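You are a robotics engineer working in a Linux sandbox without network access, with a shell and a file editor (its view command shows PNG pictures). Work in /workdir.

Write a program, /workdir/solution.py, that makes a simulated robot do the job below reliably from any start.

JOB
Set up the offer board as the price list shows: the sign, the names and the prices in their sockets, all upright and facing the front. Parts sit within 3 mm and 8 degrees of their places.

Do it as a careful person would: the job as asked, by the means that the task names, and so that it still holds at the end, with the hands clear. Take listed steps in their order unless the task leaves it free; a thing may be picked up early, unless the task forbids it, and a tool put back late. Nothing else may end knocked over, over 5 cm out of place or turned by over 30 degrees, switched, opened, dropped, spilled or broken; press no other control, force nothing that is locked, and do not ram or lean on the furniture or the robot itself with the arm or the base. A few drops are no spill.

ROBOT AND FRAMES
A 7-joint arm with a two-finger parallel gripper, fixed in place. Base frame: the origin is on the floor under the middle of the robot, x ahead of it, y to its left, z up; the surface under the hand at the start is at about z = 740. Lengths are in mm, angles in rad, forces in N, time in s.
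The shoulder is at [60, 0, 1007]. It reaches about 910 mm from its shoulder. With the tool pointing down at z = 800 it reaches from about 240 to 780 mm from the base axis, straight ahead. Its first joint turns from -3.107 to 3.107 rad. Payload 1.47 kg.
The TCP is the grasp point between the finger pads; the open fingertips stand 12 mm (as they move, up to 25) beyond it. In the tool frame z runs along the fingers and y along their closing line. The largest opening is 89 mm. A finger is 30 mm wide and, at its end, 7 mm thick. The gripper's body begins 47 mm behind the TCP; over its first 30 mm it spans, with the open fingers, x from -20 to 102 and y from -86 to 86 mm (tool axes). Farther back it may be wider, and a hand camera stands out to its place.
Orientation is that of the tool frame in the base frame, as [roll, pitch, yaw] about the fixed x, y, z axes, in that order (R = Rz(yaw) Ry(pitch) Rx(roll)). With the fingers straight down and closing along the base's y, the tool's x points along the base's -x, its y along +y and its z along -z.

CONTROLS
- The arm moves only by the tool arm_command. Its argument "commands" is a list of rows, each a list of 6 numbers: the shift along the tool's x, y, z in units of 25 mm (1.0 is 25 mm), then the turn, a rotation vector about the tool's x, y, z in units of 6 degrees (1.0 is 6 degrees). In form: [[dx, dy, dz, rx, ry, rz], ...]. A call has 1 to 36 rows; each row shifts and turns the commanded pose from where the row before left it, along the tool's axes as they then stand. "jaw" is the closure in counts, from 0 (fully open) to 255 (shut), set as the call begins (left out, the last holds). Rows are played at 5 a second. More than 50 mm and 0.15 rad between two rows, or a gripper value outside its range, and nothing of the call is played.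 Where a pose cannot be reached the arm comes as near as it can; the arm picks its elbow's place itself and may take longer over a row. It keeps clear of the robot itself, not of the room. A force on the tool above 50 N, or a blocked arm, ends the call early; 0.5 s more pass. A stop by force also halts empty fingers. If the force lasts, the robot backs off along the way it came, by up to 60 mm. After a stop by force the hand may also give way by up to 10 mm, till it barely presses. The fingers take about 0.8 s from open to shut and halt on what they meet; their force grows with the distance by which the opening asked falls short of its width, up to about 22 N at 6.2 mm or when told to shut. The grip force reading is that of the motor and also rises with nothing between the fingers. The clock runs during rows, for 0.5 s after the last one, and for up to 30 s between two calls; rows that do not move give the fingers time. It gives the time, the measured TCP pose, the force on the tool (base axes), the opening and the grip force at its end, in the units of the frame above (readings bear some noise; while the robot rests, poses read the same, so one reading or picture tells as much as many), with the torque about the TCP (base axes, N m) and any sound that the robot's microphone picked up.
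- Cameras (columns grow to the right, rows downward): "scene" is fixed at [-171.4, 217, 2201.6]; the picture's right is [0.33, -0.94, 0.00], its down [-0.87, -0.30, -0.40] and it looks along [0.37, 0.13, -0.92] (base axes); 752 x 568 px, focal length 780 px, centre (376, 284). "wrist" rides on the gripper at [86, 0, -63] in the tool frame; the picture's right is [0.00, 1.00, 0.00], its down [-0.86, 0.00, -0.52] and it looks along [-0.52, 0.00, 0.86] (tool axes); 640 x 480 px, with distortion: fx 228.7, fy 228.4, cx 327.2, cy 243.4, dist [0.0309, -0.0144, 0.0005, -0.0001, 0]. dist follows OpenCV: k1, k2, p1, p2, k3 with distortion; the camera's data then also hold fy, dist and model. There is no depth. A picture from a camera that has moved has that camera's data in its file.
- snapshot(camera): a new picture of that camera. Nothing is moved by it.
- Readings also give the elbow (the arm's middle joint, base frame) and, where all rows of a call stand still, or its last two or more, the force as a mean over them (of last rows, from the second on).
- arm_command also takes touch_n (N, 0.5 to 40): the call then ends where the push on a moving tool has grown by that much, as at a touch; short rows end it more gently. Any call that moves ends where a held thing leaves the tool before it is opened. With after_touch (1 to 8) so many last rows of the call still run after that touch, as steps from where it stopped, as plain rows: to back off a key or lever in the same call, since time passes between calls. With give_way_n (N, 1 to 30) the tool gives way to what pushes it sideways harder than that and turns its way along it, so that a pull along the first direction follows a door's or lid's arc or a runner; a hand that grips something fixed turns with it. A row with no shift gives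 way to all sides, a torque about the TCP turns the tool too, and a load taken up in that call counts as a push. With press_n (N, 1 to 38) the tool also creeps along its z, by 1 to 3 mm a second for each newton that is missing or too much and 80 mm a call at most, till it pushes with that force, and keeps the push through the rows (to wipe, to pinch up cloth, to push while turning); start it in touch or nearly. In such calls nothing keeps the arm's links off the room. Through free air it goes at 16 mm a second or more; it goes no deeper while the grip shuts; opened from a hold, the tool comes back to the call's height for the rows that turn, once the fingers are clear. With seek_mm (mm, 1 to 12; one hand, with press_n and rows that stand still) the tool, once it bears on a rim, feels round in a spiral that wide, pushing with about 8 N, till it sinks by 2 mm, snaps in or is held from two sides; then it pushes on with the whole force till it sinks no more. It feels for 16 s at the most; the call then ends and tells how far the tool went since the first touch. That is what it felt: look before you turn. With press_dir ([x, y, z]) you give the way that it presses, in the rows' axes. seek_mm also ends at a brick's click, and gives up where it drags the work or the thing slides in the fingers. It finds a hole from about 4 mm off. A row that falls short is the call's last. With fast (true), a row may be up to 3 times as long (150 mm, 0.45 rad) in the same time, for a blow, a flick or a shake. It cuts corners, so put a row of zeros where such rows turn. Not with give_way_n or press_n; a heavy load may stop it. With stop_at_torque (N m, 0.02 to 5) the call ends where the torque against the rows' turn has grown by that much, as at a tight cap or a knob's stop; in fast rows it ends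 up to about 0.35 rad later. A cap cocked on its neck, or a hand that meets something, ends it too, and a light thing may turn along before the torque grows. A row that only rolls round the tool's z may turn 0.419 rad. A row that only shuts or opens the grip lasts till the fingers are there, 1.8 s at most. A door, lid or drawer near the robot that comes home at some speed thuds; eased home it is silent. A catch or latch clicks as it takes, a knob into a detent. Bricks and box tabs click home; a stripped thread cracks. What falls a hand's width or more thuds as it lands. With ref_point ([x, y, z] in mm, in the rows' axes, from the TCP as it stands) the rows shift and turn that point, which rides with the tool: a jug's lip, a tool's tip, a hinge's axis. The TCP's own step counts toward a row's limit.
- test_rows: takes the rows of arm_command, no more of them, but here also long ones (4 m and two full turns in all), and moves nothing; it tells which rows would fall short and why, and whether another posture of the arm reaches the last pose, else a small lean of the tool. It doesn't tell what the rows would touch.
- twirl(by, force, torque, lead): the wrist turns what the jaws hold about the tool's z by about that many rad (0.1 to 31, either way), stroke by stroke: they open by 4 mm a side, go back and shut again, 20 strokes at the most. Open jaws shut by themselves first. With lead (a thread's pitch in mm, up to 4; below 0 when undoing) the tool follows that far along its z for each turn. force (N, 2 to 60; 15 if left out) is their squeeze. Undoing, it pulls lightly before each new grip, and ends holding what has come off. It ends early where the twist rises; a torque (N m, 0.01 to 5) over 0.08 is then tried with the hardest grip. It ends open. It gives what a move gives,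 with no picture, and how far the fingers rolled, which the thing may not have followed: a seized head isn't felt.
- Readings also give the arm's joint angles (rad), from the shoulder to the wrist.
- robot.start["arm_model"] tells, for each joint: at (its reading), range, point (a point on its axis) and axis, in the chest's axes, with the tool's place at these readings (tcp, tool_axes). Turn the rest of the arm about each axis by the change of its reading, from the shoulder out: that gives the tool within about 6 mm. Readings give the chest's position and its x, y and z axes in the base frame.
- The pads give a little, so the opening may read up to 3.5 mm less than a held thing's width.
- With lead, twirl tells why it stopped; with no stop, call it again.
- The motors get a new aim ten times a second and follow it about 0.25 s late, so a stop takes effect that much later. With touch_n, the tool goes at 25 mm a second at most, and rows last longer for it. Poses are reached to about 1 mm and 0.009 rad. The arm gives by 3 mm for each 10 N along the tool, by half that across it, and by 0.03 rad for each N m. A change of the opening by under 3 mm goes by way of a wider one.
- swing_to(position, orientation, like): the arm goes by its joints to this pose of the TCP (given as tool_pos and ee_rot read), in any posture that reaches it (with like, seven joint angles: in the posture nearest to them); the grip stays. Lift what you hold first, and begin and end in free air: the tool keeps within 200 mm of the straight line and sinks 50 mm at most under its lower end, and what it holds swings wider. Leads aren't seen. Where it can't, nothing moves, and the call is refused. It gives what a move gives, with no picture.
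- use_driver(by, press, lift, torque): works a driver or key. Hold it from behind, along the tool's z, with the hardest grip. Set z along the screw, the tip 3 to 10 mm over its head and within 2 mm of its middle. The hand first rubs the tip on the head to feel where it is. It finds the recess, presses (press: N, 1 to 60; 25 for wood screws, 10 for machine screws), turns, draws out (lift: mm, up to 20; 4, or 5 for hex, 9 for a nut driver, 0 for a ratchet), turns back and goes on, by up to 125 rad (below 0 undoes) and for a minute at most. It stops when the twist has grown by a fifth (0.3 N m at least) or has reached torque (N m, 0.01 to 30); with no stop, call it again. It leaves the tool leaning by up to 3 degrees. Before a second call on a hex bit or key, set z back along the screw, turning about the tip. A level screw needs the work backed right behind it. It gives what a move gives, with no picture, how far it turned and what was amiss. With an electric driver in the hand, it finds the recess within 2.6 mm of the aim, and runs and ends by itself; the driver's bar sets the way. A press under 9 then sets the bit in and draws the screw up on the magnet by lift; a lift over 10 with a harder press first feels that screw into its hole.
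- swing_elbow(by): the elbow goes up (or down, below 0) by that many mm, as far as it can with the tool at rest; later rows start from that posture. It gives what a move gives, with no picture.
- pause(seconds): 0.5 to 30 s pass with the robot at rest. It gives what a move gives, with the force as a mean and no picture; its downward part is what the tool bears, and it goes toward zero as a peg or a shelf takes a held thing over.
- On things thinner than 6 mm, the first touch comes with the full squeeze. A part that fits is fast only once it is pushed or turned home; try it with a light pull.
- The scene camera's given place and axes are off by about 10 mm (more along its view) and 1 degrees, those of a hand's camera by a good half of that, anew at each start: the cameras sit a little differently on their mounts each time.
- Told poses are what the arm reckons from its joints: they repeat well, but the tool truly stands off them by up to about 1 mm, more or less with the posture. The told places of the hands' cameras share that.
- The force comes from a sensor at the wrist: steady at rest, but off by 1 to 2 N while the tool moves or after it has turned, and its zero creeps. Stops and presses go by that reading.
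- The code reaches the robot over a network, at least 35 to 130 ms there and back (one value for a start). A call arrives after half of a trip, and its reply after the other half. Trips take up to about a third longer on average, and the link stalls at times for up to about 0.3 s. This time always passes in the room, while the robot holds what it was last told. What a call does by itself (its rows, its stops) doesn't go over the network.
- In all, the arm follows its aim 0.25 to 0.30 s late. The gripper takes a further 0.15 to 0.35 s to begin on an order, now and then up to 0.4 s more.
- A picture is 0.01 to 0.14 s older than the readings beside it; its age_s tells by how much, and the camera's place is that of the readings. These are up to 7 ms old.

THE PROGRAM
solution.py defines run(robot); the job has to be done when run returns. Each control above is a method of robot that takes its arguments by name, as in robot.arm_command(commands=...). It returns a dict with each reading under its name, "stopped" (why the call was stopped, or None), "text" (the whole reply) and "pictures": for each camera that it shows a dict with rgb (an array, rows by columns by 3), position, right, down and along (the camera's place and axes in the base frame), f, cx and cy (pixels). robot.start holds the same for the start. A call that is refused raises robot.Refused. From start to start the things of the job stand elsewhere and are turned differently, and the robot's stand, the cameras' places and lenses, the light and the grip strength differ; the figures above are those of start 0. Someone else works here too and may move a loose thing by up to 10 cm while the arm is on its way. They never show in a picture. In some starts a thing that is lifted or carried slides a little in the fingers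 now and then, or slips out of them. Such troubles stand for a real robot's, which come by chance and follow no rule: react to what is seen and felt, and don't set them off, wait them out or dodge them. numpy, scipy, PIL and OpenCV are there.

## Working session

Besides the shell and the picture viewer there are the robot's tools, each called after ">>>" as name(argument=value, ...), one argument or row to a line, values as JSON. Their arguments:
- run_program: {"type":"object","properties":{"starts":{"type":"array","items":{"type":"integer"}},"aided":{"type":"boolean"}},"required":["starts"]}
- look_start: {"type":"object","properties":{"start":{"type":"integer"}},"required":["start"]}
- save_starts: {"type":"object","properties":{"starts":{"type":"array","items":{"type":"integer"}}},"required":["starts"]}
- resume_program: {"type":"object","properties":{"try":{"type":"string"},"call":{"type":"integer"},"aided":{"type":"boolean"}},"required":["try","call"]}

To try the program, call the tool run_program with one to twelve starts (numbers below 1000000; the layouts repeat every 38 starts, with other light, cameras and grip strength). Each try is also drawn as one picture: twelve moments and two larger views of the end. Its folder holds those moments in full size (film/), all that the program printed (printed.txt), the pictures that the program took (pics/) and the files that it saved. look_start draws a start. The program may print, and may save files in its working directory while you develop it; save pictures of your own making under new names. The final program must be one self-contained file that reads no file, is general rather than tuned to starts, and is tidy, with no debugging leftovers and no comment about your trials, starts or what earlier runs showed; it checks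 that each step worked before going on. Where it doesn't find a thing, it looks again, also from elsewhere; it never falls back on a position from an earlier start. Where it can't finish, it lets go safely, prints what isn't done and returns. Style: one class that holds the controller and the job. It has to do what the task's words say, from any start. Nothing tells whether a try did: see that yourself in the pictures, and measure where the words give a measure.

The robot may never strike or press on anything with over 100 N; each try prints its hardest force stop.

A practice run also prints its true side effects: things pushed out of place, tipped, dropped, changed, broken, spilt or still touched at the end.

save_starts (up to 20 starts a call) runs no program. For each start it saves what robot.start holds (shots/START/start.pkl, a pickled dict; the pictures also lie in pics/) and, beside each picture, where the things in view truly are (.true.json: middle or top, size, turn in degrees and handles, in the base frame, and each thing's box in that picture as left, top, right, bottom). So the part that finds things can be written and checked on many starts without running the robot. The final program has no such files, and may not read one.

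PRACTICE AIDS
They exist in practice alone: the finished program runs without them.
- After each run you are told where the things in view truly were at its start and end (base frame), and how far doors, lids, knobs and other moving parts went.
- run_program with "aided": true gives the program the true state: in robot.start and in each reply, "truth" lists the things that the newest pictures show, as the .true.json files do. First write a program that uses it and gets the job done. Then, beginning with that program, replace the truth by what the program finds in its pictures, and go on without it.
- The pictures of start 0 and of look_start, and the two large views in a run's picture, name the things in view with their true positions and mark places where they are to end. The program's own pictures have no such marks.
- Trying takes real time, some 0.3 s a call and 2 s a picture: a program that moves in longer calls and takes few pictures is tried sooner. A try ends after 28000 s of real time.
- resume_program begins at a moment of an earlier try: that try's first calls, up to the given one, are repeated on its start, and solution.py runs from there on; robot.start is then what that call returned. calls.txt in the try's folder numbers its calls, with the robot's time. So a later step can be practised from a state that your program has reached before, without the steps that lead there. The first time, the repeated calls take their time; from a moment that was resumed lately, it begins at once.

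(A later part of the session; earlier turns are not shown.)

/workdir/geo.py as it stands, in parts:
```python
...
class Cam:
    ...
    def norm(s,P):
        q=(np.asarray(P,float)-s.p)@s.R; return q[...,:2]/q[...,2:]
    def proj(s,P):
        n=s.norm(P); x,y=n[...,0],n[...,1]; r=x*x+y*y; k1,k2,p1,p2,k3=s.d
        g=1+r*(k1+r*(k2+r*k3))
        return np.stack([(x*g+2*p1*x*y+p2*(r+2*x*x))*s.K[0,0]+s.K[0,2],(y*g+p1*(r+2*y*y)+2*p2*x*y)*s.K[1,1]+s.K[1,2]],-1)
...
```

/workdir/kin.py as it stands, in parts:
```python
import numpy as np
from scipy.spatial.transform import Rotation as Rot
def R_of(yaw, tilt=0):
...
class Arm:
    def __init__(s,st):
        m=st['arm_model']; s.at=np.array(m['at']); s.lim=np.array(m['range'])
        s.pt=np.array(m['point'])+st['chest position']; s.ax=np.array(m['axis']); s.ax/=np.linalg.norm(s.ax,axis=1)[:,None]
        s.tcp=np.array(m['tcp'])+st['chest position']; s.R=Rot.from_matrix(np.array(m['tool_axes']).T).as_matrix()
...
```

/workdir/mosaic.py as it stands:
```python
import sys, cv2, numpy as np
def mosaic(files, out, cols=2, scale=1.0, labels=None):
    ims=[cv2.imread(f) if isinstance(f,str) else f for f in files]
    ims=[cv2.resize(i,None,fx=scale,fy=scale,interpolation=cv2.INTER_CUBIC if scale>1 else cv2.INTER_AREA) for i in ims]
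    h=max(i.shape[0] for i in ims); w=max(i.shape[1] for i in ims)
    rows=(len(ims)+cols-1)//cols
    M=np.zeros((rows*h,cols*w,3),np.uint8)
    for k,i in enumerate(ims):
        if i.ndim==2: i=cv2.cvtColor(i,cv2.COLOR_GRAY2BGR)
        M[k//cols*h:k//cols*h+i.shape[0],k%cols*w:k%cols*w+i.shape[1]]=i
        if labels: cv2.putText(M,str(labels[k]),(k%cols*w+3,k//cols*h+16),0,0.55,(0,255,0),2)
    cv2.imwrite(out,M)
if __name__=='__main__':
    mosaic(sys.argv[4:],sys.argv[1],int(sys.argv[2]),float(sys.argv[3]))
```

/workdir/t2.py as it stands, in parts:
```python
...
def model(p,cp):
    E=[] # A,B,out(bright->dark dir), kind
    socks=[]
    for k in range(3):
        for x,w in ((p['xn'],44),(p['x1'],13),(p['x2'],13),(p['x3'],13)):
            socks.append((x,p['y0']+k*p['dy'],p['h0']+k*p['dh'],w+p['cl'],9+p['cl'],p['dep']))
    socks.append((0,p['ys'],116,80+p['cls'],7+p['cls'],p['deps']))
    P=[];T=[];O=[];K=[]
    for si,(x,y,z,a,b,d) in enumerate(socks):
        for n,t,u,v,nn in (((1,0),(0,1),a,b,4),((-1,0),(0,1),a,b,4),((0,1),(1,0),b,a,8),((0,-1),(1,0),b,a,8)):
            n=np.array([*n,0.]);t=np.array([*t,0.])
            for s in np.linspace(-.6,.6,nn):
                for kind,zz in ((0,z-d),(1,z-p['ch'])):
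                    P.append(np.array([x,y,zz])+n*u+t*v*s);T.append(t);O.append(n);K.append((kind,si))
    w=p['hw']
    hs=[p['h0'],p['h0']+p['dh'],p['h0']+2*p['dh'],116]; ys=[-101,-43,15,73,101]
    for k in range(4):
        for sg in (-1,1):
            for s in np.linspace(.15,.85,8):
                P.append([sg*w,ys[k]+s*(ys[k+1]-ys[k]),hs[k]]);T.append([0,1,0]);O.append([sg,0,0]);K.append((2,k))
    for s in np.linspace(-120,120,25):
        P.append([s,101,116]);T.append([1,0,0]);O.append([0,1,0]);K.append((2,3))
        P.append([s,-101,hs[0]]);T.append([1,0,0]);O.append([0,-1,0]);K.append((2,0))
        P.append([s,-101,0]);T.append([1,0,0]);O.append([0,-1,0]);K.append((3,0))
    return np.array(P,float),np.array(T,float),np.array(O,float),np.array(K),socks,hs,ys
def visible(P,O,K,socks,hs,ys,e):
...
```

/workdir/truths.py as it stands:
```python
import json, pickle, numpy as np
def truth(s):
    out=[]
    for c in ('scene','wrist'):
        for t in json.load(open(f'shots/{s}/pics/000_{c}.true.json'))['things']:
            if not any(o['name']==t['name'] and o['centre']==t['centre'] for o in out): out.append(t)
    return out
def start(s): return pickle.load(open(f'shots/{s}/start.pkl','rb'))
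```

View /workdir/tmp/b.png

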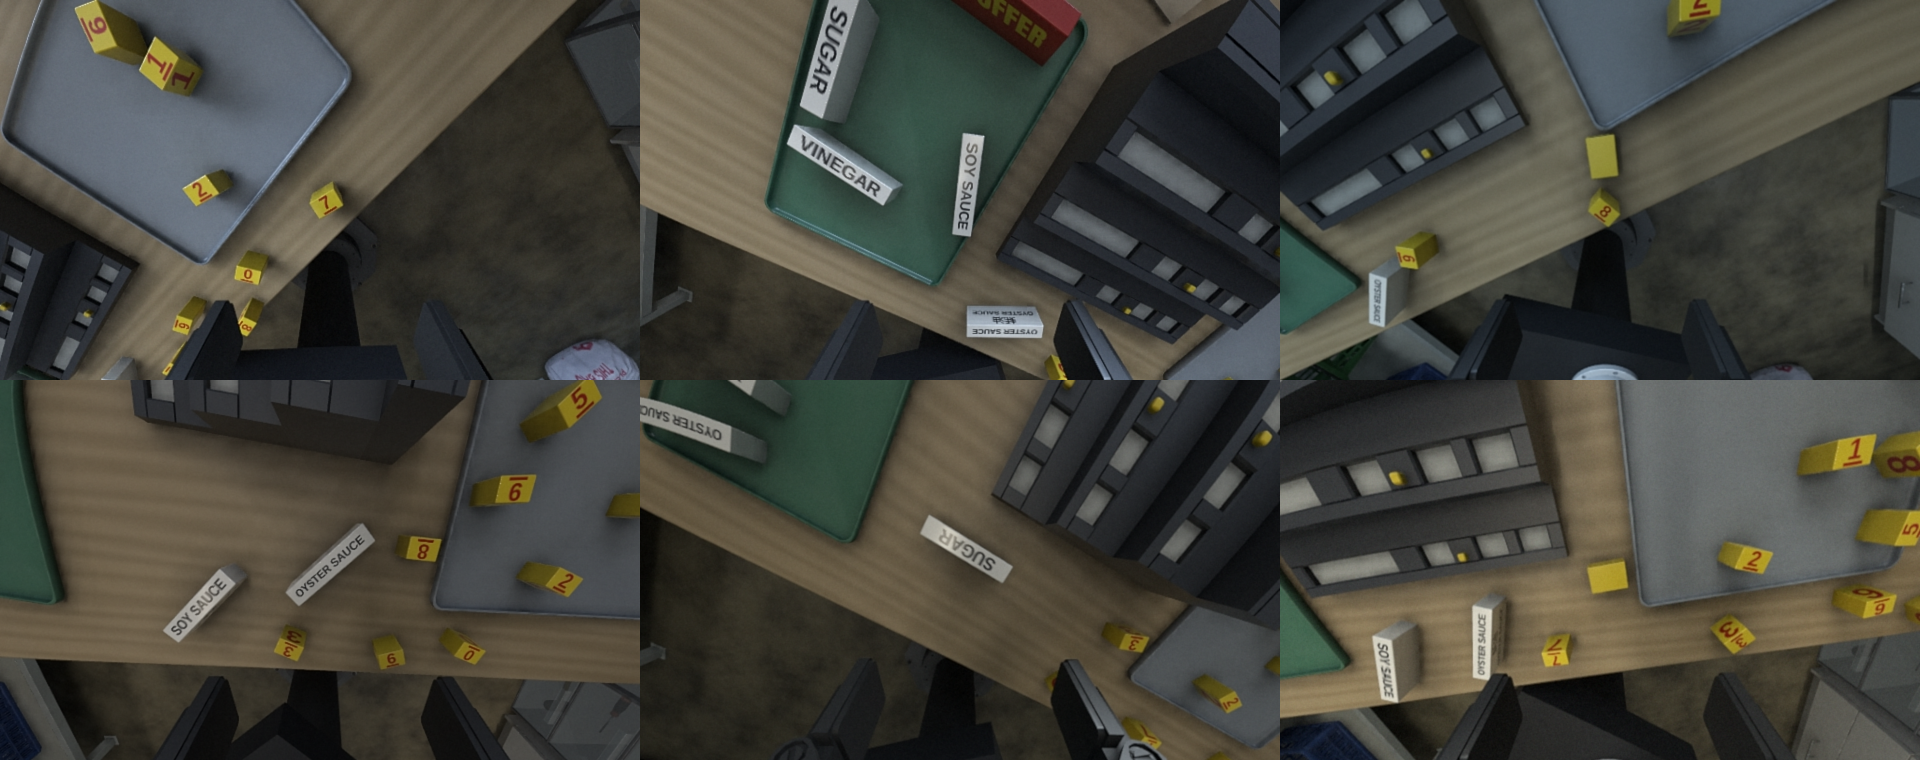

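```bash
mkdir -p /workdir/src; cd /workdir; cat > src/00_head.py <<'E'
"""Sets up the offer board as the price list shows.

The hand camera is calibrated on the board, reads the list and finds the parts. Each part is then
stood upright if need be, carried to its socket, lined up by sight and set in by touch.
Lengths are in mm. A pose is a 4 x 4 matrix; a thing's own frame has its front towards -y.
"""
import base64
import itertools
from types import SimpleNamespace as Record

import cv2
import numpy as np
from scipy.spatial.transform import Rotation

TABLE_Z = 740.0
TRAY_FLOOR, TRAY_RIM = 4.0, 12.0
HALF = {"digit": np.array([13.0, 9, 18]), "name": np.array([44.0, 9, 18]), "sign": np.array([80.0, 7, 28])}
NAMES = ("SOY SAUCE", "OYSTER SAUCE", "SUGAR", "VINEGAR")
LABELS = {"digit": tuple("0123456789"), "name": NAMES, "sign": ("SPECIAL OFFER",)}

# The board: its steps as (front, back, height), and its sockets as (kind, x, y, rim height, depth),
# row by row from the lowest step, the sign's last.
BOARD_HALF_WIDTH = 130.0
STEPS = ((-101, -43, 15.7), (-43, 15, 47.8), (15, 73, 79.9), (73, 101, 116.0))
SOCKETS = tuple((kind, x, front + 20, top, 7.0) for front, _, top in STEPS[:3]
                for kind, x in (("name", -74), ("digit", 12), ("digit", 64), ("digit", 104))
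                ) + (("sign", 0, 87, 116.0, 10.0),)
PEGS = tuple((38, front + 13, top + 3.5) for front, _, top in STEPS[:3])
PLAY, CHAMFER = 0.6, 1.8

X, Y, Z = np.eye(3)
CORNERS = np.array(list(itertools.product((-1.0, 1.0), repeat=3)))
E
cat > src/10_geo.py <<'E'


# ---------------------------------------------------------------- geometry

def turn(axis, degrees):
    return Rotation.from_rotvec(np.multiply.outer(np.radians(degrees), axis)).as_matrix()


def pose(position=(0, 0, 0), axes=np.eye(3)):
    position = np.asarray(position, float)
    result = np.zeros(np.broadcast_shapes(position.shape[:-1], axes.shape[:-2]) + (4, 4))
    result[..., :3, :3], result[..., :3, 3], result[..., 3, 3] = axes, position, 1
    return result


def level_pose(x, y, z, yaw):
    return pose((x, y, z), turn(Z, yaw))


def tool_axes(yaw, tilt):
    """Fingers down and the camera's side towards yaw; tilt raises that side."""
    return turn(Z, yaw) @ np.diag([1.0, -1, -1]) @ turn(Y, tilt)


def apply(frame, points):
    return np.asarray(points, float) @ frame[:3, :3].T + frame[:3, 3]


def shifted(frame, shift):
    return pose(frame[..., :3, 3] + shift, frame[..., :3, :3])


def nudged(frame, step):
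    """The frame after a shift and a turn (a rotation vector), both in its own axes."""
    return frame @ pose(step[:3], Rotation.from_rotvec(step[3:6]).as_matrix())


def step_between(start, end):
    relative = np.linalg.inv(start) @ end
    return np.r_[relative[:3, 3], Rotation.from_matrix(relative[:3, :3]).as_rotvec()]


def apart(first, second):
    """Distance in mm and angle in degrees between two poses."""
    step = step_between(first, second)
    return np.linalg.norm(step[:3]), np.degrees(np.linalg.norm(step[3:]))


def heading(vector):
    return np.degrees(np.arctan2(vector[..., 1], vector[..., 0]))


def wrapped(degrees):
    return (degrees + 180) % 360 - 180


def unit(vectors):
    return vectors / (np.linalg.norm(vectors, axis=-1, keepdims=True) + 1e-9)


def ramp(values, low, high):
    return np.clip((values - low) / (high - low), 0, 1)


def grid(*axes):
    return np.stack(np.meshgrid(*axes, indexing="ij"), -1).reshape(-1, len(axes)).astype(float)


def box(frame, low, high):
    """A box as (pose of its middle, half sizes), from two corners in the given frame."""
    low, high = np.array(low, float), np.array(high, float)
    return frame @ pose((low + high) / 2), abs(high - low) / 2


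def box_distance(points, frame, half):
    outside = abs((points - frame[:3, 3]) @ frame[:3, :3]) - half
    return np.linalg.norm(np.maximum(outside, 0), axis=-1) + np.minimum(outside.max(-1), 0)


def box_surface(frame, half, spacing):
    points = grid(*[np.linspace(-h, h, int(np.ceil(2 * h / spacing)) + 1) for h in half])
    return apply(frame, points[(abs(points) > half - 1e-6).any(1)])


def screened(points, eye, boxes, margin=0.0):
    """Which points the boxes hide from the eye."""
    hidden = np.zeros(len(points), bool)
    for frame, half in boxes:
        start = (points - frame[:3, 3]) @ frame[:3, :3]
        way = (eye - points) @ frame[:3, :3] + 1e-9
        first, second = (-half - margin - start) / way, (half + margin - start) / way
        enter, leave = np.minimum(first, second).max(1), np.maximum(first, second).min(1)
        hidden |= (enter < leave) & (leave > 0) & (enter < 1)
    return hidden


def board_boxes(board):
    return [box(board, (-BOARD_HALF_WIDTH, front, 0), (BOARD_HALF_WIDTH, back, top)) for front, back, top in STEPS]


def fingertip(opening):
    """How far the fingertips stand beyond the TCP: the fingers swing on links 55 mm long."""
    return np.sqrt(55.0 ** 2 - (opening / 2 - 9) ** 2) - 30


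def hand_boxes(opening, tool=np.eye(4)):
    """The fingers (first six), then their links, the gripper's body and the camera."""
    tip, inner = fingertip(opening), opening / 2
    finger = (((-15, 0, -13), (15, 7, 0)), ((-15, 0, -38), (15, 13, -13)), ((-15, 0, -52), (15, 19, -38)),
              ((-12, 0, -62), (12, 34, -50)), ((-7, 0, -92), (7, 51 - opening / 9, -60)))
    boxes = [box(tool, (low[0], side * (inner + low[1]), tip + low[2]), (high[0], side * (inner + high[1]), tip + high[2]))
             for low, high in finger for side in (-1, 1)]
    body = (((-26, -51, -90), (28, 51, -47)), ((-38, -49, -150), (38, 49, -90)), ((-40, -55, -185), (40, 40, -150)),
            ((-56, -18, -126), (-26, 18, -80)), ((38, -6, -130), (85, 6, -85)), ((70, -16, -108), (112, 16, -64)))
    return boxes + [box(tool, low, high) for low, high in body]
E
cat > src/20_img.py <<'E'


# ---------------------------------------------------------------- pictures

def make_view(picture, tool, opening):
    """An undistorted picture with its camera, and its colours measured against the table's wood."""
    lens = np.array([[picture["f"], 0, picture["cx"]], [0, picture.get("fy", picture["f"]), picture["cy"]], [0, 0, 1]])
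    size = picture["rgb"].shape[1::-1]
    columns, rows = cv2.initUndistortRectifyMap(lens, np.array(picture["dist"], float), None, lens, size, cv2.CV_32F)
    rgb = cv2.remap(picture["rgb"], columns, rows, cv2.INTER_CUBIC, borderMode=cv2.BORDER_REPLICATE)
    framed = (columns > 2) & (columns < size[0] - 3) & (rows > 2) & (rows < size[1] - 3)
    axes = Rotation.from_matrix(np.array([picture["right"], picture["down"], picture["along"]]).T).as_matrix()
    told = pose(picture["position"], axes)
    return Record(rgb=rgb, lens=lens, framed=framed, valid=framed, told=told, pose=told, tool=tool, opening=opening,
                  wood=wood_colour(rgb))


def wood_colour(rgb):
    """The colour of the brighter brown pixels, or None if there are few."""
    pixels = rgb[::4, ::4].reshape(-1, 3) + 4.0
    red, blue = np.log(pixels[:, 0] / pixels[:, 1]), np.log(pixels[:, 2] / pixels[:, 1])
    brown = pixels[(red > 0.0) & (red < 0.4) & (blue < -0.12) & (blue > -0.65) & (red - blue > 0.24) & (pixels[:, 1] > 45)]
    if len(brown) < 400:
        return None
    return np.median(brown[brown[:, 1] >= np.percentile(brown[:, 1], 60)], 0)


def colours(view):
    """How far each pixel belongs to each of the colours of the job, from 0 to 1."""
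    ratio = np.log((cv2.GaussianBlur(view.rgb, (0, 0), 0.7) + 4.0) / view.wood).astype(np.float32)
    light, red, blue = ratio[..., 1], ratio[..., 0] - ratio[..., 1], ratio[..., 2] - ratio[..., 1]
    lit = ramp(ratio.max(2), -1.1, -0.8)
    grey = ramp(blue - red, 0.12, 0.25) * ramp(red, -0.48, -0.38) * ramp(red, 0.15, 0.05)
    return Record(light=light,
                  yellow=ramp(-blue, 0.25, 0.5) * ramp(red, 0.55, 0.35) * lit,
                  red=ramp(red, 0.3, 0.55) * lit,
                  green=ramp(-red, 0.42, 0.55) * ramp(blue, 0.45, 0.3),
                  blue=ramp(blue, 0.55, 0.7),
                  wood=ramp(np.hypot(red, blue), 0.22, 0.12) * ramp(light, -0.65, -0.45),
                  grey=grey * ramp(light, -0.65, -0.45),
                  white=grey * ramp(light, 0.0, 0.2))


def project(view, points):
    local = (points - view.pose[:3, 3]) @ view.pose[:3, :3]
    return local[..., :2] / np.maximum(local[..., 2:], 1e-3) * np.diag(view.lens)[:2] + view.lens[:2, 2]


def on_level(view, pixels, z):
    """Where the rays through the pixels meet the height z."""
    rays = np.c_[(np.reshape(pixels, (-1, 2)) - view.lens[:2, 2]) / np.diag(view.lens)[:2], np.ones(np.size(pixels) // 2)]
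    rays = rays @ view.pose[:3, :3].T
    return view.pose[:3, 3] + rays * ((z - view.pose[2, 3]) / np.minimum(rays[:, 2], -1e-3))[:, None]


def sample(image, pixels, method=cv2.INTER_LINEAR):
    """The image's values at a list or a table of pixels; 0 outside it."""
    table = np.clip(pixels, -1e4, 1e4).astype(np.float32).reshape(len(pixels), -1, 2)
    if not table.size:
        return np.zeros(pixels.shape[:-1] + image.shape[2:], np.float32)
    values = cv2.remap(np.asarray(image, np.float32), table, None, method)
    return values.reshape(pixels.shape[:-1] + image.shape[2:])


def in_sight(view, points):
    return sample(view.valid, project(view, points)) > 0.99


def cover(view, boxes, margin=0.0):
    """The mask of the pixels that the boxes fill."""
    mask = np.zeros(view.rgb.shape[:2], np.uint8)
    for frame, half in boxes:
        corners = apply(frame, CORNERS * (half + margin))
        depth = (corners - view.pose[:3, 3]) @ view.pose[:3, 2]
        if (depth > 5).all():
            cv2.fillConvexPoly(mask, cv2.convexHull(np.clip(project(view, corners), -2e4, 2e4).round().astype(np.int32)), 1)
    return mask > 0


def sweep(layers, groups, score, middle, reach, spacing, yaws):
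    """Slides and turns groups of points over maps of the table and returns the best (score, x, y, yaw).

    layers(points) gives the maps' values at a table of points. Each group is a list of points in the
    thing's frame; score gets, for each group, the mean of the values under its points.
    """
    pad = int(max(np.hypot(g[:, 0], g[:, 1]).max() for g in groups) / spacing) + 2
    count = 2 * int(reach / spacing) + 1
    steps = (np.arange(count + 2 * pad) - pad - count // 2) * spacing
    plane = np.stack(np.meshgrid(middle[0] + steps, middle[1] + steps, [middle[2]], indexing="ij"), -1)[:, :, 0]
    maps = {z: layers(plane + z * Z) for z in {z for g in groups for z in g[:, 2]}}
    best = (-np.inf, 0, 0, 0)
    for yaw in yaws:
        means = []
        for group in groups:
            cells = np.round(group @ turn(Z, yaw).T[:, :2] / spacing).astype(int) + pad
            total = np.zeros_like(maps[group[0, 2]][:count, :count])
            for (i, j), z in zip(cells, group[:, 2]):
                total += maps[z][i:i + count, j:j + count]
            means.append(total / len(group))
        scores = score(*means)
        i, j = np.unravel_index(scores.argmax(), scores.shape)
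        best = max(best, (scores[i, j], *plane[i + pad, j + pad, :2], yaw))
    return best


def outline(half_x, half_y, z, spacing):
    """Points round a level rectangle."""
    return box_surface(pose((0, 0, z)), np.array([half_x, half_y, 1e9]), np.array(spacing)) if False else np.array(
        [(x, side * half_y, z) for side in (-1, 1) for x in np.arange(-half_x + spacing / 2, half_x, spacing)] +
        [(side * half_x, y, z) for side in (-1, 1) for y in np.arange(-half_y + spacing / 2, half_y, spacing)], float)


def match_edges(view, image, edges, reach):
    """Looks across a model's edges for the picture's edges, up to reach pixels away.

    edges holds points, their edge's direction, the way outward and the sign of the change of brightness
    that way (0 for either). Gives for each point the offset in pixels, the contrast, and how the offset
    changes as the point moves.
    """
    pixels = project(view, edges.points)
    along = unit(project(view, edges.points + 0.1 * edges.along) - pixels)
    across = along[:, ::-1] * (-1, 1)
    across *= np.sign(np.sum(across * (project(view, edges.points + 0.1 * edges.outward) - pixels), 1))[:, None]
    offsets = np.arange(-reach - 1, reach + 1.01, 0.25)
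    line = pixels[:, None] + offsets[:, None] * across[:, None]
    profile = sum(sample(image, line + side * along[:, None], cv2.INTER_CUBIC) for side in (-1, 0, 1)) / 3
    change = profile[:, 6:] - profile[:, :-6]
    offsets = offsets[3:-3]
    strength = np.sqrt((change ** 2).mean(2)) * (change.mean(2) * edges.sign[:, None] >= 0)
    peaks = (strength[:, 1:-1] >= strength[:, :-2]) & (strength[:, 1:-1] > strength[:, 2:])
    ranking = strength[:, 1:-1] * peaks * (1 - 0.6 * (offsets[1:-1] / reach) ** 2)
    rows, index = np.arange(len(pixels)), ranking.argmax(1) + 1
    before, peak, after = (strength[rows, index + k] for k in (-1, 0, 1))
    offset = offsets[index] + 0.125 * np.clip((before - after) / (before - 2 * peak + after - 1e-9), -1, 1)
    contrast = peak / (profile[rows, index + 3].mean(1) + 0.03) * (ranking.max(1) > 0)
    slope = np.stack([np.sum((project(view, edges.points + 0.1 * axis) - pixels) * across, 1) for axis in (X, Y, Z)], 1) * 10
    return offset, contrast, slope


def edge_weights(offset, contrast, reach):
    return ramp(contrast, 0.06, 0.25) / (1 + (offset / max(0.5, reach / 2.5)) ** 2)


def edge_support(offset, contrast):
    return ramp(contrast, 0.05, 0.14) * ramp(abs(offset), 1.2, 0.6)


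def twist_slopes(slope, points, frame):
    """From slopes by a point's shift to slopes by a step of the frame that carries the points."""
    return np.c_[slope @ frame[:3, :3], np.cross(points - frame[:3, 3], slope) @ frame[:3, :3]]


def placed_edges(frame, points, along, outward, sign, keep):
    axes = frame[:3, :3].T
    return Record(points=apply(frame, points[keep]), along=along[keep] @ axes, outward=outward[keep] @ axes, sign=sign[keep])


def board_edge_table():
    """Rows of (point, direction, way outward, role, socket or -1, height of its step)."""
    rows = []
    for index, (kind, x, y, top, depth) in enumerate(SOCKETS):
        half = HALF[kind] + PLAY
        for axis, side in itertools.product((0, 1), (-1, 1)):
            outward, along = side * np.eye(3)[axis], np.eye(3)[1 - axis]
            for place in np.linspace(-1, 1, int(half[1 - axis] / 5) + 2) * (half[1 - axis] - 4):
                for role, z in ((0, top - depth), (1, top - CHAMFER)):
                    rows.append([*((x, y, z) + outward * half[axis] + along * place), *along, *outward, role, index, top])
    for front, back, top in STEPS:
        for side, y in itertools.product((-1, 1), np.arange(front + 6, back - 4, 6)):
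            rows.append([side * BOARD_HALF_WIDTH, y, top, *Y, *(side * X), 2, -1, top])
            rows.append([side * BOARD_HALF_WIDTH, y, 0, *Y, *(side * X), 3, -1, 0])
    for side, (_, _, top), x in [(-1, STEPS[0], x) for x in range(-120, 121, 10)] + [(1, STEPS[3], x) for x in range(-120, 121, 10)]:
        rows.append([x, side * STEPS[3][1], top, *X, *(side * Y), 2, -1, top])
        rows.append([x, side * STEPS[3][1], 0, *X, *(side * Y), 3, -1, 0])
    return np.array(rows)


BOARD_EDGES = board_edge_table()


def board_edges(view, board, hiders):
    """The edges of the pale socket floors, as the socket walls cut them off, and the board's outline."""
    points, along, outward = BOARD_EDGES[:, :3], BOARD_EDGES[:, 3:6], BOARD_EDGES[:, 6:9]
    role, socket, top = BOARD_EDGES[:, 9], BOARD_EDGES[:, 10].astype(int), BOARD_EDGES[:, 11]
    eye = view.pose[:3, 3]
    way = apply(np.linalg.inv(board), eye) - points
    keep = np.where((role == 0) | (role == 2), -1, 1) * np.sum(way * outward, 1) > 2
    middles = np.array([(x, y, rim - depth) for _, x, y, rim, depth in SOCKETS])[socket]
    halves = np.array([HALF[s[0]][:2] + PLAY for s in SOCKETS])[socket]
    other = points + way * ((np.where(role == 0, top, middles[:, 2]) - points[:, 2]) / way[:, 2])[:, None]
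    keep &= (role > 1) | (abs(other - middles)[:, :2] < halves).all(1)
    above = apply(board, points + way * ((top + 4 - points[:, 2]) / way[:, 2])[:, None])
    keep &= (role == 3) | ~screened(above, eye, board_boxes(board), 2)
    world = apply(board, points)
    keep &= in_sight(view, world) & ~screened(world, eye, hiders, 3)
    return placed_edges(board, points, along, outward, np.where(role < 2, -1, 1), keep)


def board_pattern(filled):
    """Points that are pale, dark and just off the board, with the given sockets filled."""
    pale, dark = [], []
    for index, (kind, x, y, top, depth) in enumerate(SOCKETS):
        z = top - depth + 2 * HALF[kind][2] if index in filled else top - 4
        pale += [(x + dx, y, z) for dx in np.linspace(-1, 1, int(HALF[kind][0] / 9) + 1) * (HALF[kind][0] - 9)]
    for front, _, top in STEPS[:3]:
        dark += [(x, front + 20, top) for x in (-125, -22, -8, 30, 46, 84, 124)]
        dark += [(x, front + dy, top) for x in range(-120, 121, 40) for dy in (3, 38)]
    dark += [(x, 87, STEPS[3][2]) for x in (-120, -105, -90, 90, 105, 120)]
    off = [(side * (BOARD_HALF_WIDTH + 8), (front + back) / 2, top) for front, back, top in STEPS for side in (-1, 1)]
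    off += [(x, side * 109, STEPS[3 if side > 0 else 0][2]) for x in range(-120, 121, 40) for side in (-1, 1)]
    return [np.array(group, float) for group in (pale, dark, off)]


def board_score(pale, dark, off):
    """Each holds the share in sight and the sums of brightness and of its square."""
    means = [g[..., 1] / (g[..., 0] + 1e-3) for g in (pale, dark, off)]
    spread = sum(g[..., 2] / (g[..., 0] + 1e-3) - m ** 2 for g, m in zip((pale, dark), means))
    contrast = np.minimum(means[0] - means[1], 0.8) + 0.5 * np.minimum(means[2] - means[1], 0.6)
    return contrast / np.sqrt(abs(spread) + 0.05) * ramp(np.minimum(pale[..., 0], dark[..., 0]), 0.3, 0.9)


def shade(view, channels=(0, 1, 2)):
    """The picture on a scale on which blurred edges keep their place."""
    return (view.rgb[..., list(channels)].astype(np.float32) / 255) ** 1.5


def fit_pose(start, views, images, edges_of, spread, reaches):
    """Fits a thing's pose to the edges in the views. spread tells how far it may be from start, along and
    about its own axes. Gives the pose, the mean support of its edges and their number."""
    frame, stiffness = start, np.diag((0.5 / np.asarray(spread, float)) ** 2)
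    for reach in reaches:
        normal, gradient, supports = stiffness.copy(), stiffness @ step_between(frame, start), []
        for view, image in zip(views, images):
            edges = edges_of(view, frame)
            offset, contrast, slope = match_edges(view, image, edges, reach)
            rows, weights = twist_slopes(slope, edges.points, frame), edge_weights(offset, contrast, reach)
            normal += rows.T @ (rows * weights[:, None])
            gradient += rows.T @ (offset * weights)
            supports.append(edge_support(offset, contrast))
        frame = nudged(frame, np.linalg.solve(normal, gradient))
    supports = np.concatenate(supports)
    return frame, supports.sum() / max(len(supports), 1), len(supports)
E
python3 - <<'E'
import re
s=open('/workdir/src/20_img.py').read()
s=s.replace("return box_surface(pose((0, 0, z)), np.array([half_x, half_y, 1e9]), np.array(spacing)) if False else np.array(","return np.array(")
open('/workdir/src/20_img.py','w').write(s)
E
cat > src/40_job.py <<'E'


# ---------------------------------------------------------------- the controller and the job

class OfferBoardJob:
    def __init__(self, robot):
        self.robot = robot
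        self.reading = robot.start
        self.mount = np.eye(4)
        self.calibrated = False
        self.wood = np.array([140.0, 120, 95])
        self.table_z = TABLE_Z
        self.board = None
        self.parts = []
        self.views = []

    # ------------------------------------------------------------ seeing the board

    def aim_view(self, view):
        """Gives the view the camera's calibrated pose and masks the hand."""
        view.pose = view.told @ self.mount
        hand = hand_boxes(view.opening, view.tool)[:12]
        view.valid = view.framed & ~cover(view, hand, 2 if self.calibrated else 8)

    def search_board(self, view, middle, reach, yaws):
        light = np.log(cv2.GaussianBlur(view.rgb.max(2), (0, 0), 1.0) + 4.0) - 4
        image = np.dstack([np.ones_like(light), light, light ** 2]) * view.valid[..., None]
        filled = {part.socket for part in self.parts if part.seated}
        return sweep(lambda points: sample(image, project(view, points)), board_pattern(filled), board_score,
                     (*middle[:2], self.table_z), reach, 5, yaws)

    def fit_board(self, view, start, spread, reaches, hiders=()):
        hiders = [(part.pose, HALF[part.kind]) for part in self.parts if part.pose is not None] + list(hiders)
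        return fit_pose(start, [view], [shade(view)], lambda v, frame: board_edges(v, frame, hiders), spread, reaches)

    def locate_board(self, view, near=None):
        """The board's pose in one view, searched for widely, or None."""
        if near is None:
            _, x, y, yaw = self.search_board(view, on_level(view, (320, 170), self.table_z)[0], 380, range(0, 360, 6))
        else:
            _, x, y, yaw = self.search_board(view, near[:3, 3], 140, heading(near[:3, 0]) + np.arange(-48, 49, 4))
        _, x, y, yaw = self.search_board(view, (x, y), 15, yaw + np.arange(-6, 6.1, 1.5))
        lean = 0.002 if self.calibrated else 0.01
        board, support, count = self.fit_board(view, level_pose(x, y, self.table_z, yaw),
                                               (10, 10, 1 if self.calibrated else 10, lean, lean, 0.1), (7, 7, 5, 4, 3, 2, 1.5))
        return board if support > 0.6 and count > 80 else None

    def calibrate(self, views, boards):
        """Finds the camera's true place on the hand from views of the board, given its pose in each."""
        targets = []
        for view, board in zip(views, boards):
            edges = board_edges(view, board, [])
            offset, contrast, slope = match_edges(view, shade(view), edges, 1.5)
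            local = apply(np.linalg.inv(board), edges.points)
            seen = apply(np.linalg.inv(view.pose), edges.points)
            weight = np.sqrt(edge_weights(offset, contrast, 1.5) * 100 / len(offset))
            targets.append((local, seen, slope @ view.pose[:3, :3], offset, weight))
        start, mount = level_pose(*boards[-1][:2, 3], self.table_z, heading(boards[-1][:3, 0])), self.mount

        def misfit(values):
            board, errors = nudged(start, np.r_[values[6:9], 0, 0, values[9]]), []
            for view, (local, seen, slope, offset, weight) in zip(views, targets):
                moved = apply(np.linalg.inv(view.told @ nudged(mount, values)) @ board, local)
                errors.append((np.sum((moved * seen[:, 2:] / moved[:, 2:] - seen) * slope, 1) - offset) * weight)
            return np.r_[np.concatenate(errors), values[8] * 1.5, values[:6] / (10, 10, 10, 0.01, 0.01, 0.01)]

        fit = least_squares(misfit, np.zeros(10), x_scale="jac")
        if np.sqrt(np.mean(fit.fun ** 2)) > 0.8:
            return False
        self.mount, self.calibrated = nudged(mount, fit.x), True
        self.board = nudged(start, np.r_[fit.x[6:9], 0, 0, fit.x[9]])
        self.table_z = self.board[2, 3]
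        self.cal_rms = np.sqrt(np.mean(fit.fun ** 2))
        for view in self.views:
            self.aim_view(view)
        return True
E
sed -i 's/^from scipy.spatial.transform import Rotation/from scipy.optimize import least_squares\nfrom scipy.spatial.transform import Rotation/' src/00_head.py
cat > off.py <<'E'
import glob, pickle, time, sys, types, json
import numpy as np
np.set_printoptions(precision=2,suppress=True,linewidth=200)
src=''.join(open(f).read() for f in sorted(glob.glob('/workdir/src/*.py')))
open('/workdir/job.py','w').write(src)
from job import *
from truths import *
from mosaic import mosaic
def tool_of(r): return pose(r['tool_pos'],Rotation.from_euler('xyz',r['ee_rot']).as_matrix())
def load(st,run='005'):
    L=pickle.load(open(f'/workdir/runs/{run}_start{st}/log.pkl','rb'))
    J=OfferBoardJob(types.SimpleNamespace(start=start(st%38)))
    for t,r,s in L:
        if 'wrist' not in s['pictures'] or r is None: continue
        v=make_view(s['pictures']['wrist'],tool_of(r),r['grip_width']); v.tag=t; v.truth=s.get('truth'); J.aim_view(v); J.views.append(v)
        if v.wood is None: v.wood=J.wood
        J.wood=v.wood
    return J
def true_board(v):
    t=[t for t in v.truth if t['name']=='offer board'][0]; return np.array([*t['centre'][:2],t['yaw']])
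def xyy(b): return np.array([b[0,3],b[1,3],heading(b[:3,0])])
SETS=(25,22,6,19,7,18,14,3)
def loadc(st):
    J=load(st); J.mount,J.board,J.table_z=pickle.load(open(f'/workdir/tmp/cal{st}.pkl','rb')); J.calibrated=True
    for v in J.views: J.aim_view(v)
    return J
E
cat > t5.py <<'E'
from off import *
for st in SETS:
    J=load(st); out=[]
    for v in J.views[:3]:
        t=time.time(); b=J.locate_board(v); out.append(None if b is None else (xyy(b)-true_board(v)).round(0).tolist())
        if b is not None: near=b
    print(st,out,round(time.time()-t,1))
    V=[v for v in J.views if v.tag=='board']; B=[J.locate_board(v,near) for v in V]
    print('   ',[None if b is None else (xyy(b)-true_board(v)).round(0).tolist() for b,v in zip(B,V)])
    ok=J.calibrate([v for v,b in zip(V,B) if b is not None],[b for b in B if b is not None])
    if not ok: print('FAILED'); continue
    print('   ',step_between(np.eye(4),J.mount)*[1,1,1,1e3,1e3,1e3],xyy(J.board)-true_board(V[-1]),J.table_z.round(2),J.cal_rms.round(2))
    pickle.dump((J.mount,J.board,J.table_z),open(f'tmp/cal{st}.pkl','wb'))
    r=[J.fit_board(v,J.board,(3,3,2,.003,.003,.02),(4,3,2,1.5)) for v in J.views if v.tag=='mid']
    print('   ',[(step_between(J.board,b)[:3].round(1).tolist(),round(float(s),2),n) for b,s,n in r if n>40])
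E
python3 t5.py
```

```text
25 [None, [-6.0, -3.0, -0.0], [-3.0, -5.0, -0.0]] 0.3
    [[-3.0, -4.0, -0.0], [4.0, -6.0, -0.0], [-5.0, 3.0, -0.0], [6.0, 2.0, -0.0]]
    [-0.4  -2.93 -6.19  3.1   1.28  1.34] [-0.57 -0.32 -0.22] 740.32 0.13
    [([-2.9, 0.1, -0.7], 0.93, 140), ([-1.7, -0.5, -0.6], 0.95, 186), ([-0.9, -0.1, -0.4], 0.99, 102), ([-0.4, -0.2, 0.4], 0.83, 107), ([0.2, 0.3, 0.7], 0.99, 220), ([0.3, -0.0, 0.8], 0.98, 170)]
22 [None, [-2.0, 3.0, 0.0], [-2.0, 1.0, 0.0]] 0.3
    [[-4.0, 0.0, -0.0], [3.0, -11.0, 0.0], [-3.0, 5.0, 0.0], [9.0, -1.0, 0.0]]
    [  4.18  -6.77 -17.36 -18.46  -5.29   2.8 ] [-0.32 -0.04 -0.22] 740.68 0.14
    [([-2.4, 2.3, -0.7], 0.97, 55), ([-1.6, 1.1, -0.9], 0.95, 170), ([0.1, 0.8, -0.4], 0.96, 147), ([-0.7, 0.2, -0.5], 0.91, 193), ([0.5, 0.2, 0.3], 0.86, 166), ([0.4, -0.5, 0.2], 0.98, 237)]
6 [[2.0, 1.0, -1.0], [-1.0, 2.0, -1.0], None] 0.3
    [[-0.0, 1.0, -1.0], [1.0, -7.0, -1.0], [-1.0, 3.0, -1.0], [5.0, -2.0, -1.0]]
    [ -0.12  -1.95 -12.26  -8.42   3.21  -4.63] [ 0.13 -0.03 -0.34] 740.52 0.13
    [([-1.6, -0.0, -1.6], 0.98, 179), ([-1.1, 0.1, -1.2], 0.95, 92), ([-0.2, 0.0, -0.4], 0.91, 172), ([-0.4, -0.3, -0.5], 0.82, 158), ([0.2, -1.2, 0.5], 0.99, 180), ([0.3, -0.2, -0.6], 0.98, 72), ([0.6, 0.1, 0.8], 0.98, 171)]
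19 [None, [5.0, 4.0, 1.0], [2.0, 9.0, 1.0]] 0.3
    [[5.0, 6.0, 1.0], None, [4.0, -3.0, 1.0]]
    [-1.75  6.01 -6.86 -6.28  1.69 -0.1 ] [-0.63  1.15  0.71] 739.97 0.1
    [([2.7, -2.5, -2.4], 0.99, 85), ([1.6, -1.9, -0.0], 0.71, 109), ([-0.9, -0.4, 1.6], 1.0, 139), ([-1.1, -0.9, 1.2], 1.0, 77), ([-3.3, 0.1, -2.3], 0.98, 52)]
7 [None, [5.0, 3.0, -0.0], [2.0, 2.0, -0.0]] 0.3
    [[3.0, 2.0, -0.0], [1.0, 2.0, -1.0], [3.0, -1.0, -0.0]]
    [-1.76 -0.66  2.09 -6.54  6.36 -2.89] [ 1.91  0.24 -0.23] 740.8 0.11
    [([-0.2, -0.4, -1.0], 1.0, 110), ([0.5, -0.3, 1.9], 0.14, 165), ([0.5, 3.7, -1.5], 0.12, 98)]
18 [None, [11.0, 7.0, 0.0], [4.0, 10.0, 0.0]] 0.3
    [[5.0, 9.0, 0.0], None, [5.0, -1.0, 0.0]]
    [ -1.82   4.67  -8.95 -12.09   0.69  -1.89] [-0.08  2.81  0.21] 739.96 0.14
    [([-0.4, -0.2, -0.1], 0.93, 273), ([-0.1, 0.4, 0.1], 0.81, 79), ([1.3, 0.5, 0.6], 0.97, 114), ([1.9, 0.4, 0.8], 1.0, 158), ([2.3, 1.1, 0.8], 0.99, 152)]
14 [None, [-1.0, -1.0, 1.0], [0.0, 0.0, 1.0]] 0.2
    [[1.0, -1.0, 1.0], [-2.0, 2.0, 1.0], [-1.0, -4.0, 1.0], [-4.0, -0.0, 1.0]]
    [-2.96  1.41  0.67 -0.49  2.01  4.94] [-1.69 -0.88  0.34] 740.59 0.12
    [([-2.8, 1.7, -0.9], 0.98, 86), ([-2.9, 1.6, -0.8], 0.98, 54), ([-1.9, 1.1, -0.8], 0.99, 93), ([-1.6, 1.0, -0.3], 0.93, 161), ([-1.2, 0.7, -0.0], 0.95, 149), ([-0.3, 0.5, -0.4], 0.93, 161), ([-0.1, -0.1, 0.1], 0.81, 127), ([-0.0, -0.2, 0.5], 0.99, 155)]
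3 [None, [-2.0, -3.0, -0.0], [-0.0, -5.0, -0.0]] 0.3
    [[-1.0, -4.0, -0.0], [1.0, -1.0, -0.0], [-3.0, -2.0, -0.0], [-1.0, 0.0, -0.0]]
    [-0.94 -1.74  2.78  2.61 -1.16 -4.82] [-0.68 -1.65  0.06] 740.87 0.12
    [([-3.1, -0.2, -1.2], 0.97, 137), ([-1.7, -0.1, -1.2], 0.96, 140), ([-0.3, -0.3, -0.3], 0.88, 263), ([-0.6, -0.3, -0.5], 0.98, 103), ([-0.2, 0.0, 0.3], 0.98, 240), ([-0.3, -0.0, 0.0], 0.89, 135), ([0.8, 0.1, 0.6], 0.97, 125), ([1.3, 1.4, -0.3], 0.98, 103)]
```

```bash
cd /workdir; cat > t6.py <<'E'
from off import *
def ortho(v,frame,w,h,res):
    u=np.arange(-w/2,w/2,res); t=np.arange(h/2,-h/2,-res)
    P=np.stack(np.meshgrid(u,t,[0.]),-1)[:,:,0]
    return sample(v.rgb,project(v,apply(frame,P)))[...,::-1].astype(np.uint8)
if __name__=='__main__':
    J=loadc(6); ims=[]
    F=level_pose(740,-270,0,-93)
    for z in (740,840,860):
        im=ortho(J.views[0],shifted(F,z*Z),500,560,1); 
        ims.append(im)
    ims.append(ortho(J.views[1],shifted(F,840*Z),500,560,1))
    for k in (9,8): ims.append(ortho(J.views[k],shifted(F,840*Z),500,560,1))
    for im in ims:
        im[:]=255*(im/255.)**.7
        for x in range(0,500,50):
            for y in range(30,560,50): cv2.circle(im,(x,y),2,(0,255,0),-1)
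    mosaic(ims,'tmp/a.png',3,1)
    # list from scene pictures
    from geo import Cam
    import geo
    pts={0:[(54,196),(252,85),(308,209),(137,313)],7:[(167,24),(337,70),(291,245),(129,177)]}
    for s,p in pts.items():
        c=Cam(start(s)['pictures']['scene']); p=np.array(p,float)
        f=c.plane(p[2:],740); ex=unit(f[0]-f[1]); W=np.linalg.norm(f[0]-f[1]); print(s,f,W,heading(ex))
        for k,o in ((0,f[1]),(1,f[0])):
            d=c.ray(p[k:k+1])[0]; t=(o-c.p)@ex/(d@ex); q=c.p+d*t-o; print('  top',q@np.cross(Z,ex),q[2],np.linalg.norm(q))
E
python3 t6.py
```

```text
0 [[540.06 617.88 740.  ]
 [205.89 856.37 740.  ]] 410.5456422352725 -35.5136366154508
  top 119.99242097680968 298.99200402218275 322.1713822814606
  top 156.1114601591429 253.4809950052461 297.6968303861967
7 [[ 428.79  697.79  740.  ]
 [ 146.47 1002.05  740.  ]] 415.06383630626465 -47.14143369311671
  top 152.84112284536394 258.3136005935505 300.1438406570232
  top 141.20986697643528 264.8184884327218 300.11507517515713
```

View /workdir/tmp/a.png

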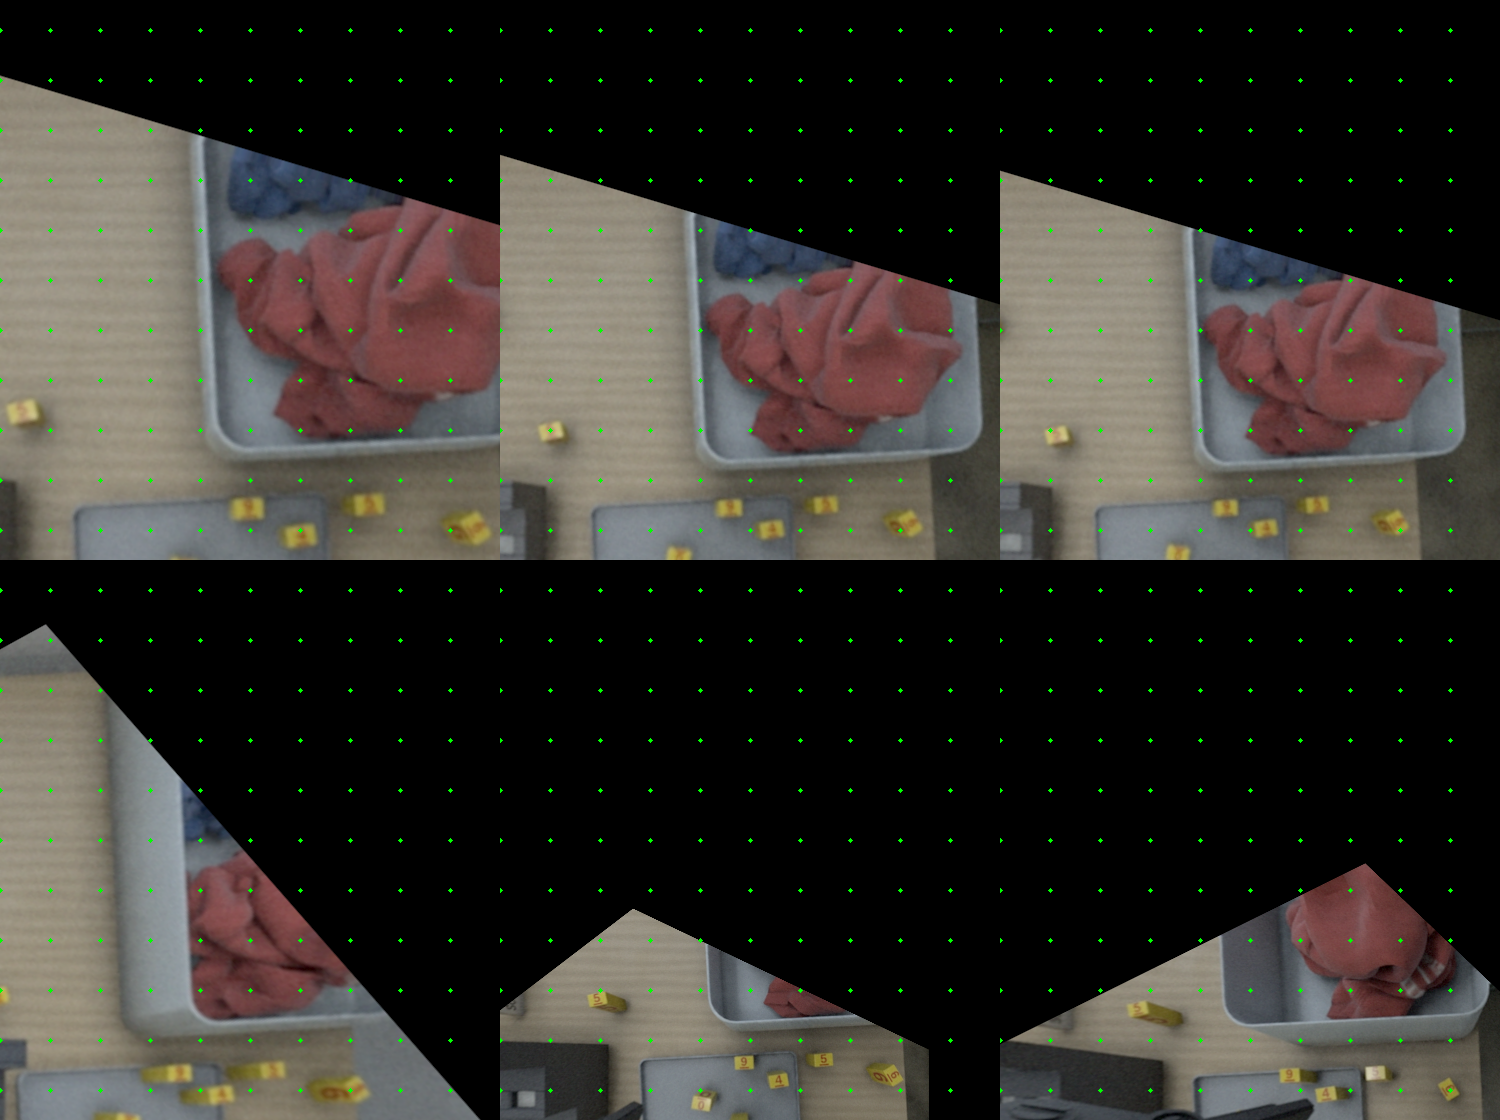

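```bash
cd /workdir; cat > t7.py <<'E'
from off import *
from geo import Cam
W,H=420,297; k=2
def homog(p): return cv2.getPerspectiveTransform(np.float32([[0,0],[W*k,0],[W*k,H*k],[0,H*k]])-.5,np.float32(p))
ref=cv2.warpPerspective(start(7)['pictures']['scene']['rgb'],homog([(167,24),(337,70),(291,245),(129,177)]),(W*k,H*k),flags=cv2.INTER_CUBIC|cv2.WARP_INVERSE_MAP)
sift=cv2.SIFT_create(); kr,dr=sift.detectAndCompute(ref,None); acc=[]; rows=[]
from scipy.optimize import least_squares
obs=[]
for s in range(38):
    pic=start(s)['pictures']['scene']; im=cv2.resize(pic['rgb'],None,fx=2,fy=2,interpolation=cv2.INTER_CUBIC)
    kk,dd=sift.detectAndCompute(im,None); m=[a for a,b in cv2.BFMatcher().knnMatch(dr,dd,k=2) if a.distance<.75*b.distance]
    Hm,inl=cv2.findHomography(np.float32([kr[a.queryIdx].pt for a in m]),np.float32([kk[a.trainIdx].pt for a in m]),cv2.RANSAC,2)
    if inl.sum()<40: continue
    w=cv2.warpPerspective(im,Hm,(W*k,H*k),flags=cv2.INTER_CUBIC|cv2.WARP_INVERSE_MAP); acc.append(w/np.median(w[20:40,100:700],(0,1))*200)
    c=Cam(pic); G=grid([20,210,400],[30,150,280]); px=(cv2.perspectiveTransform((G*k-.5)[None],Hm)[0]-.5)/2
    def f(x):
        F=level_pose(x[0],x[1],x[2],x[3])@pose(axes=turn(X,-x[4])); return (c.proj(apply(F,np.c_[G[:,0]-W/2,0*G[:,0],H-G[:,1]]))-px).ravel()
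    b=[t for t in truth(s) if t['name']=='offer sign'][0]
    o=least_squares(f,[*b['centre'][:2],740,-45,30]); rows.append([s,*o.x,np.std(o.fun)])
rows=np.array(rows); print(rows[:12].round(1), np.median(rows,0))
A=np.clip(np.median(acc,0),0,255).astype(np.uint8); np.save('tmp/list.npy',A); A=A[...,::-1].copy()
for x in range(0,W,20): cv2.line(A,(x*k,0),(x*k,8),(255,0,0)); cv2.putText(A,str(x-210),(x*k,18),0,.3,(255,0,0))
for y in range(0,H,20): cv2.line(A,(0,(H-y)*k),(8,(H-y)*k),(255,0,0)); cv2.putText(A,str(y),(10,(H-y)*k),0,.3,(255,0,0))
cv2.imwrite('tmp/a.png',A)
A=np.load('tmp/list.npy').astype(int)
for name,m in (('yellow',(A[...,0]-A[...,2]>60)),('white',A.min(2)>140)):
    n,l,st,c=cv2.connectedComponentsWithStats(m.astype(np.uint8))
    for a in st[1:]:
        if a[4]>2500: print(name,(a[0]+a[2]/2)/k-W/2,H-(a[1]+a[3]/2)/k,a[2]/k,a[3]/k)
E
python3 t7.py
```

```text
[[  0.  371.9 726.3 753.9 -32.7  31.3   0.8]
 [  1.  277.3 818.9 754.5 -50.2  30.8   0.7]
 [  2.  316.9 846.6 765.7 -41.9  30.1   0.5]
 [  3.  364.6 768.3 752.5 -30.5  31.    0.7]
 [  4.  693.  393.2 747.2 -84.9  30.2   0.7]
 [  5.  149.3 826.3 771.2 -42.4  32.2   0.7]
 [  6.  693.5 432.6 758.  -86.1  30.1   0.6]
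 [  7.  288.2 854.9 740.6 -48.   29.2   1.2]
 [  8.  364.2 844.6 745.6 -37.   31.4   0.7]
 [  9.  300.  704.8 781.  -27.5  30.3   0.6]
 [ 10.  290.6 877.4 734.3 -54.2  31.6   0.6]
 [ 11.  187.5 933.2 769.4 -46.   30.3   0.9]] [ 18.5  302.76 782.11 755.73 -45.13  30.45   0.66]
yellow 2.75 235.5 224.5 36.0
yellow 21.75 188.25 47.5 54.5
yellow 92.5 187.0 49.0 55.0
yellow 145.0 131.25 53.0 164.5
yellow 19.75 106.75 48.5 108.5
yellow 90.25 105.0 50.5 109.0
white 0.0 130.5 420.0 261.0
white -97.25 190.25 163.5 53.5
white -98.25 136.25 162.5 54.5
white -99.0 82.0 162.0 54.0/workdir/t7.py:14: RuntimeWarning: divide by zero encountered in divide
  w=cv2.warpPerspective(im,Hm,(W*k,H*k),flags=cv2.INTER_CUBIC|cv2.WARP_INVERSE_MAP); acc.append(w/np.median(w[20:40,100:700],(0,1))*200)
/workdir/t7.py:14: RuntimeWarning: invalid value encountered in divide
  w=cv2.warpPerspective(im,Hm,(W*k,H*k),flags=cv2.INTER_CUBIC|cv2.WARP_INVERSE_MAP); acc.append(w/np.median(w[20:40,100:700],(0,1))*200)
/workdir/t7.py:21: RuntimeWarning: invalid value encountered in cast
  A=np.clip(np.median(acc,0),0,255).astype(np.uint8); np.save('tmp/list.npy',A); A=A[...,::-1].copy()
```

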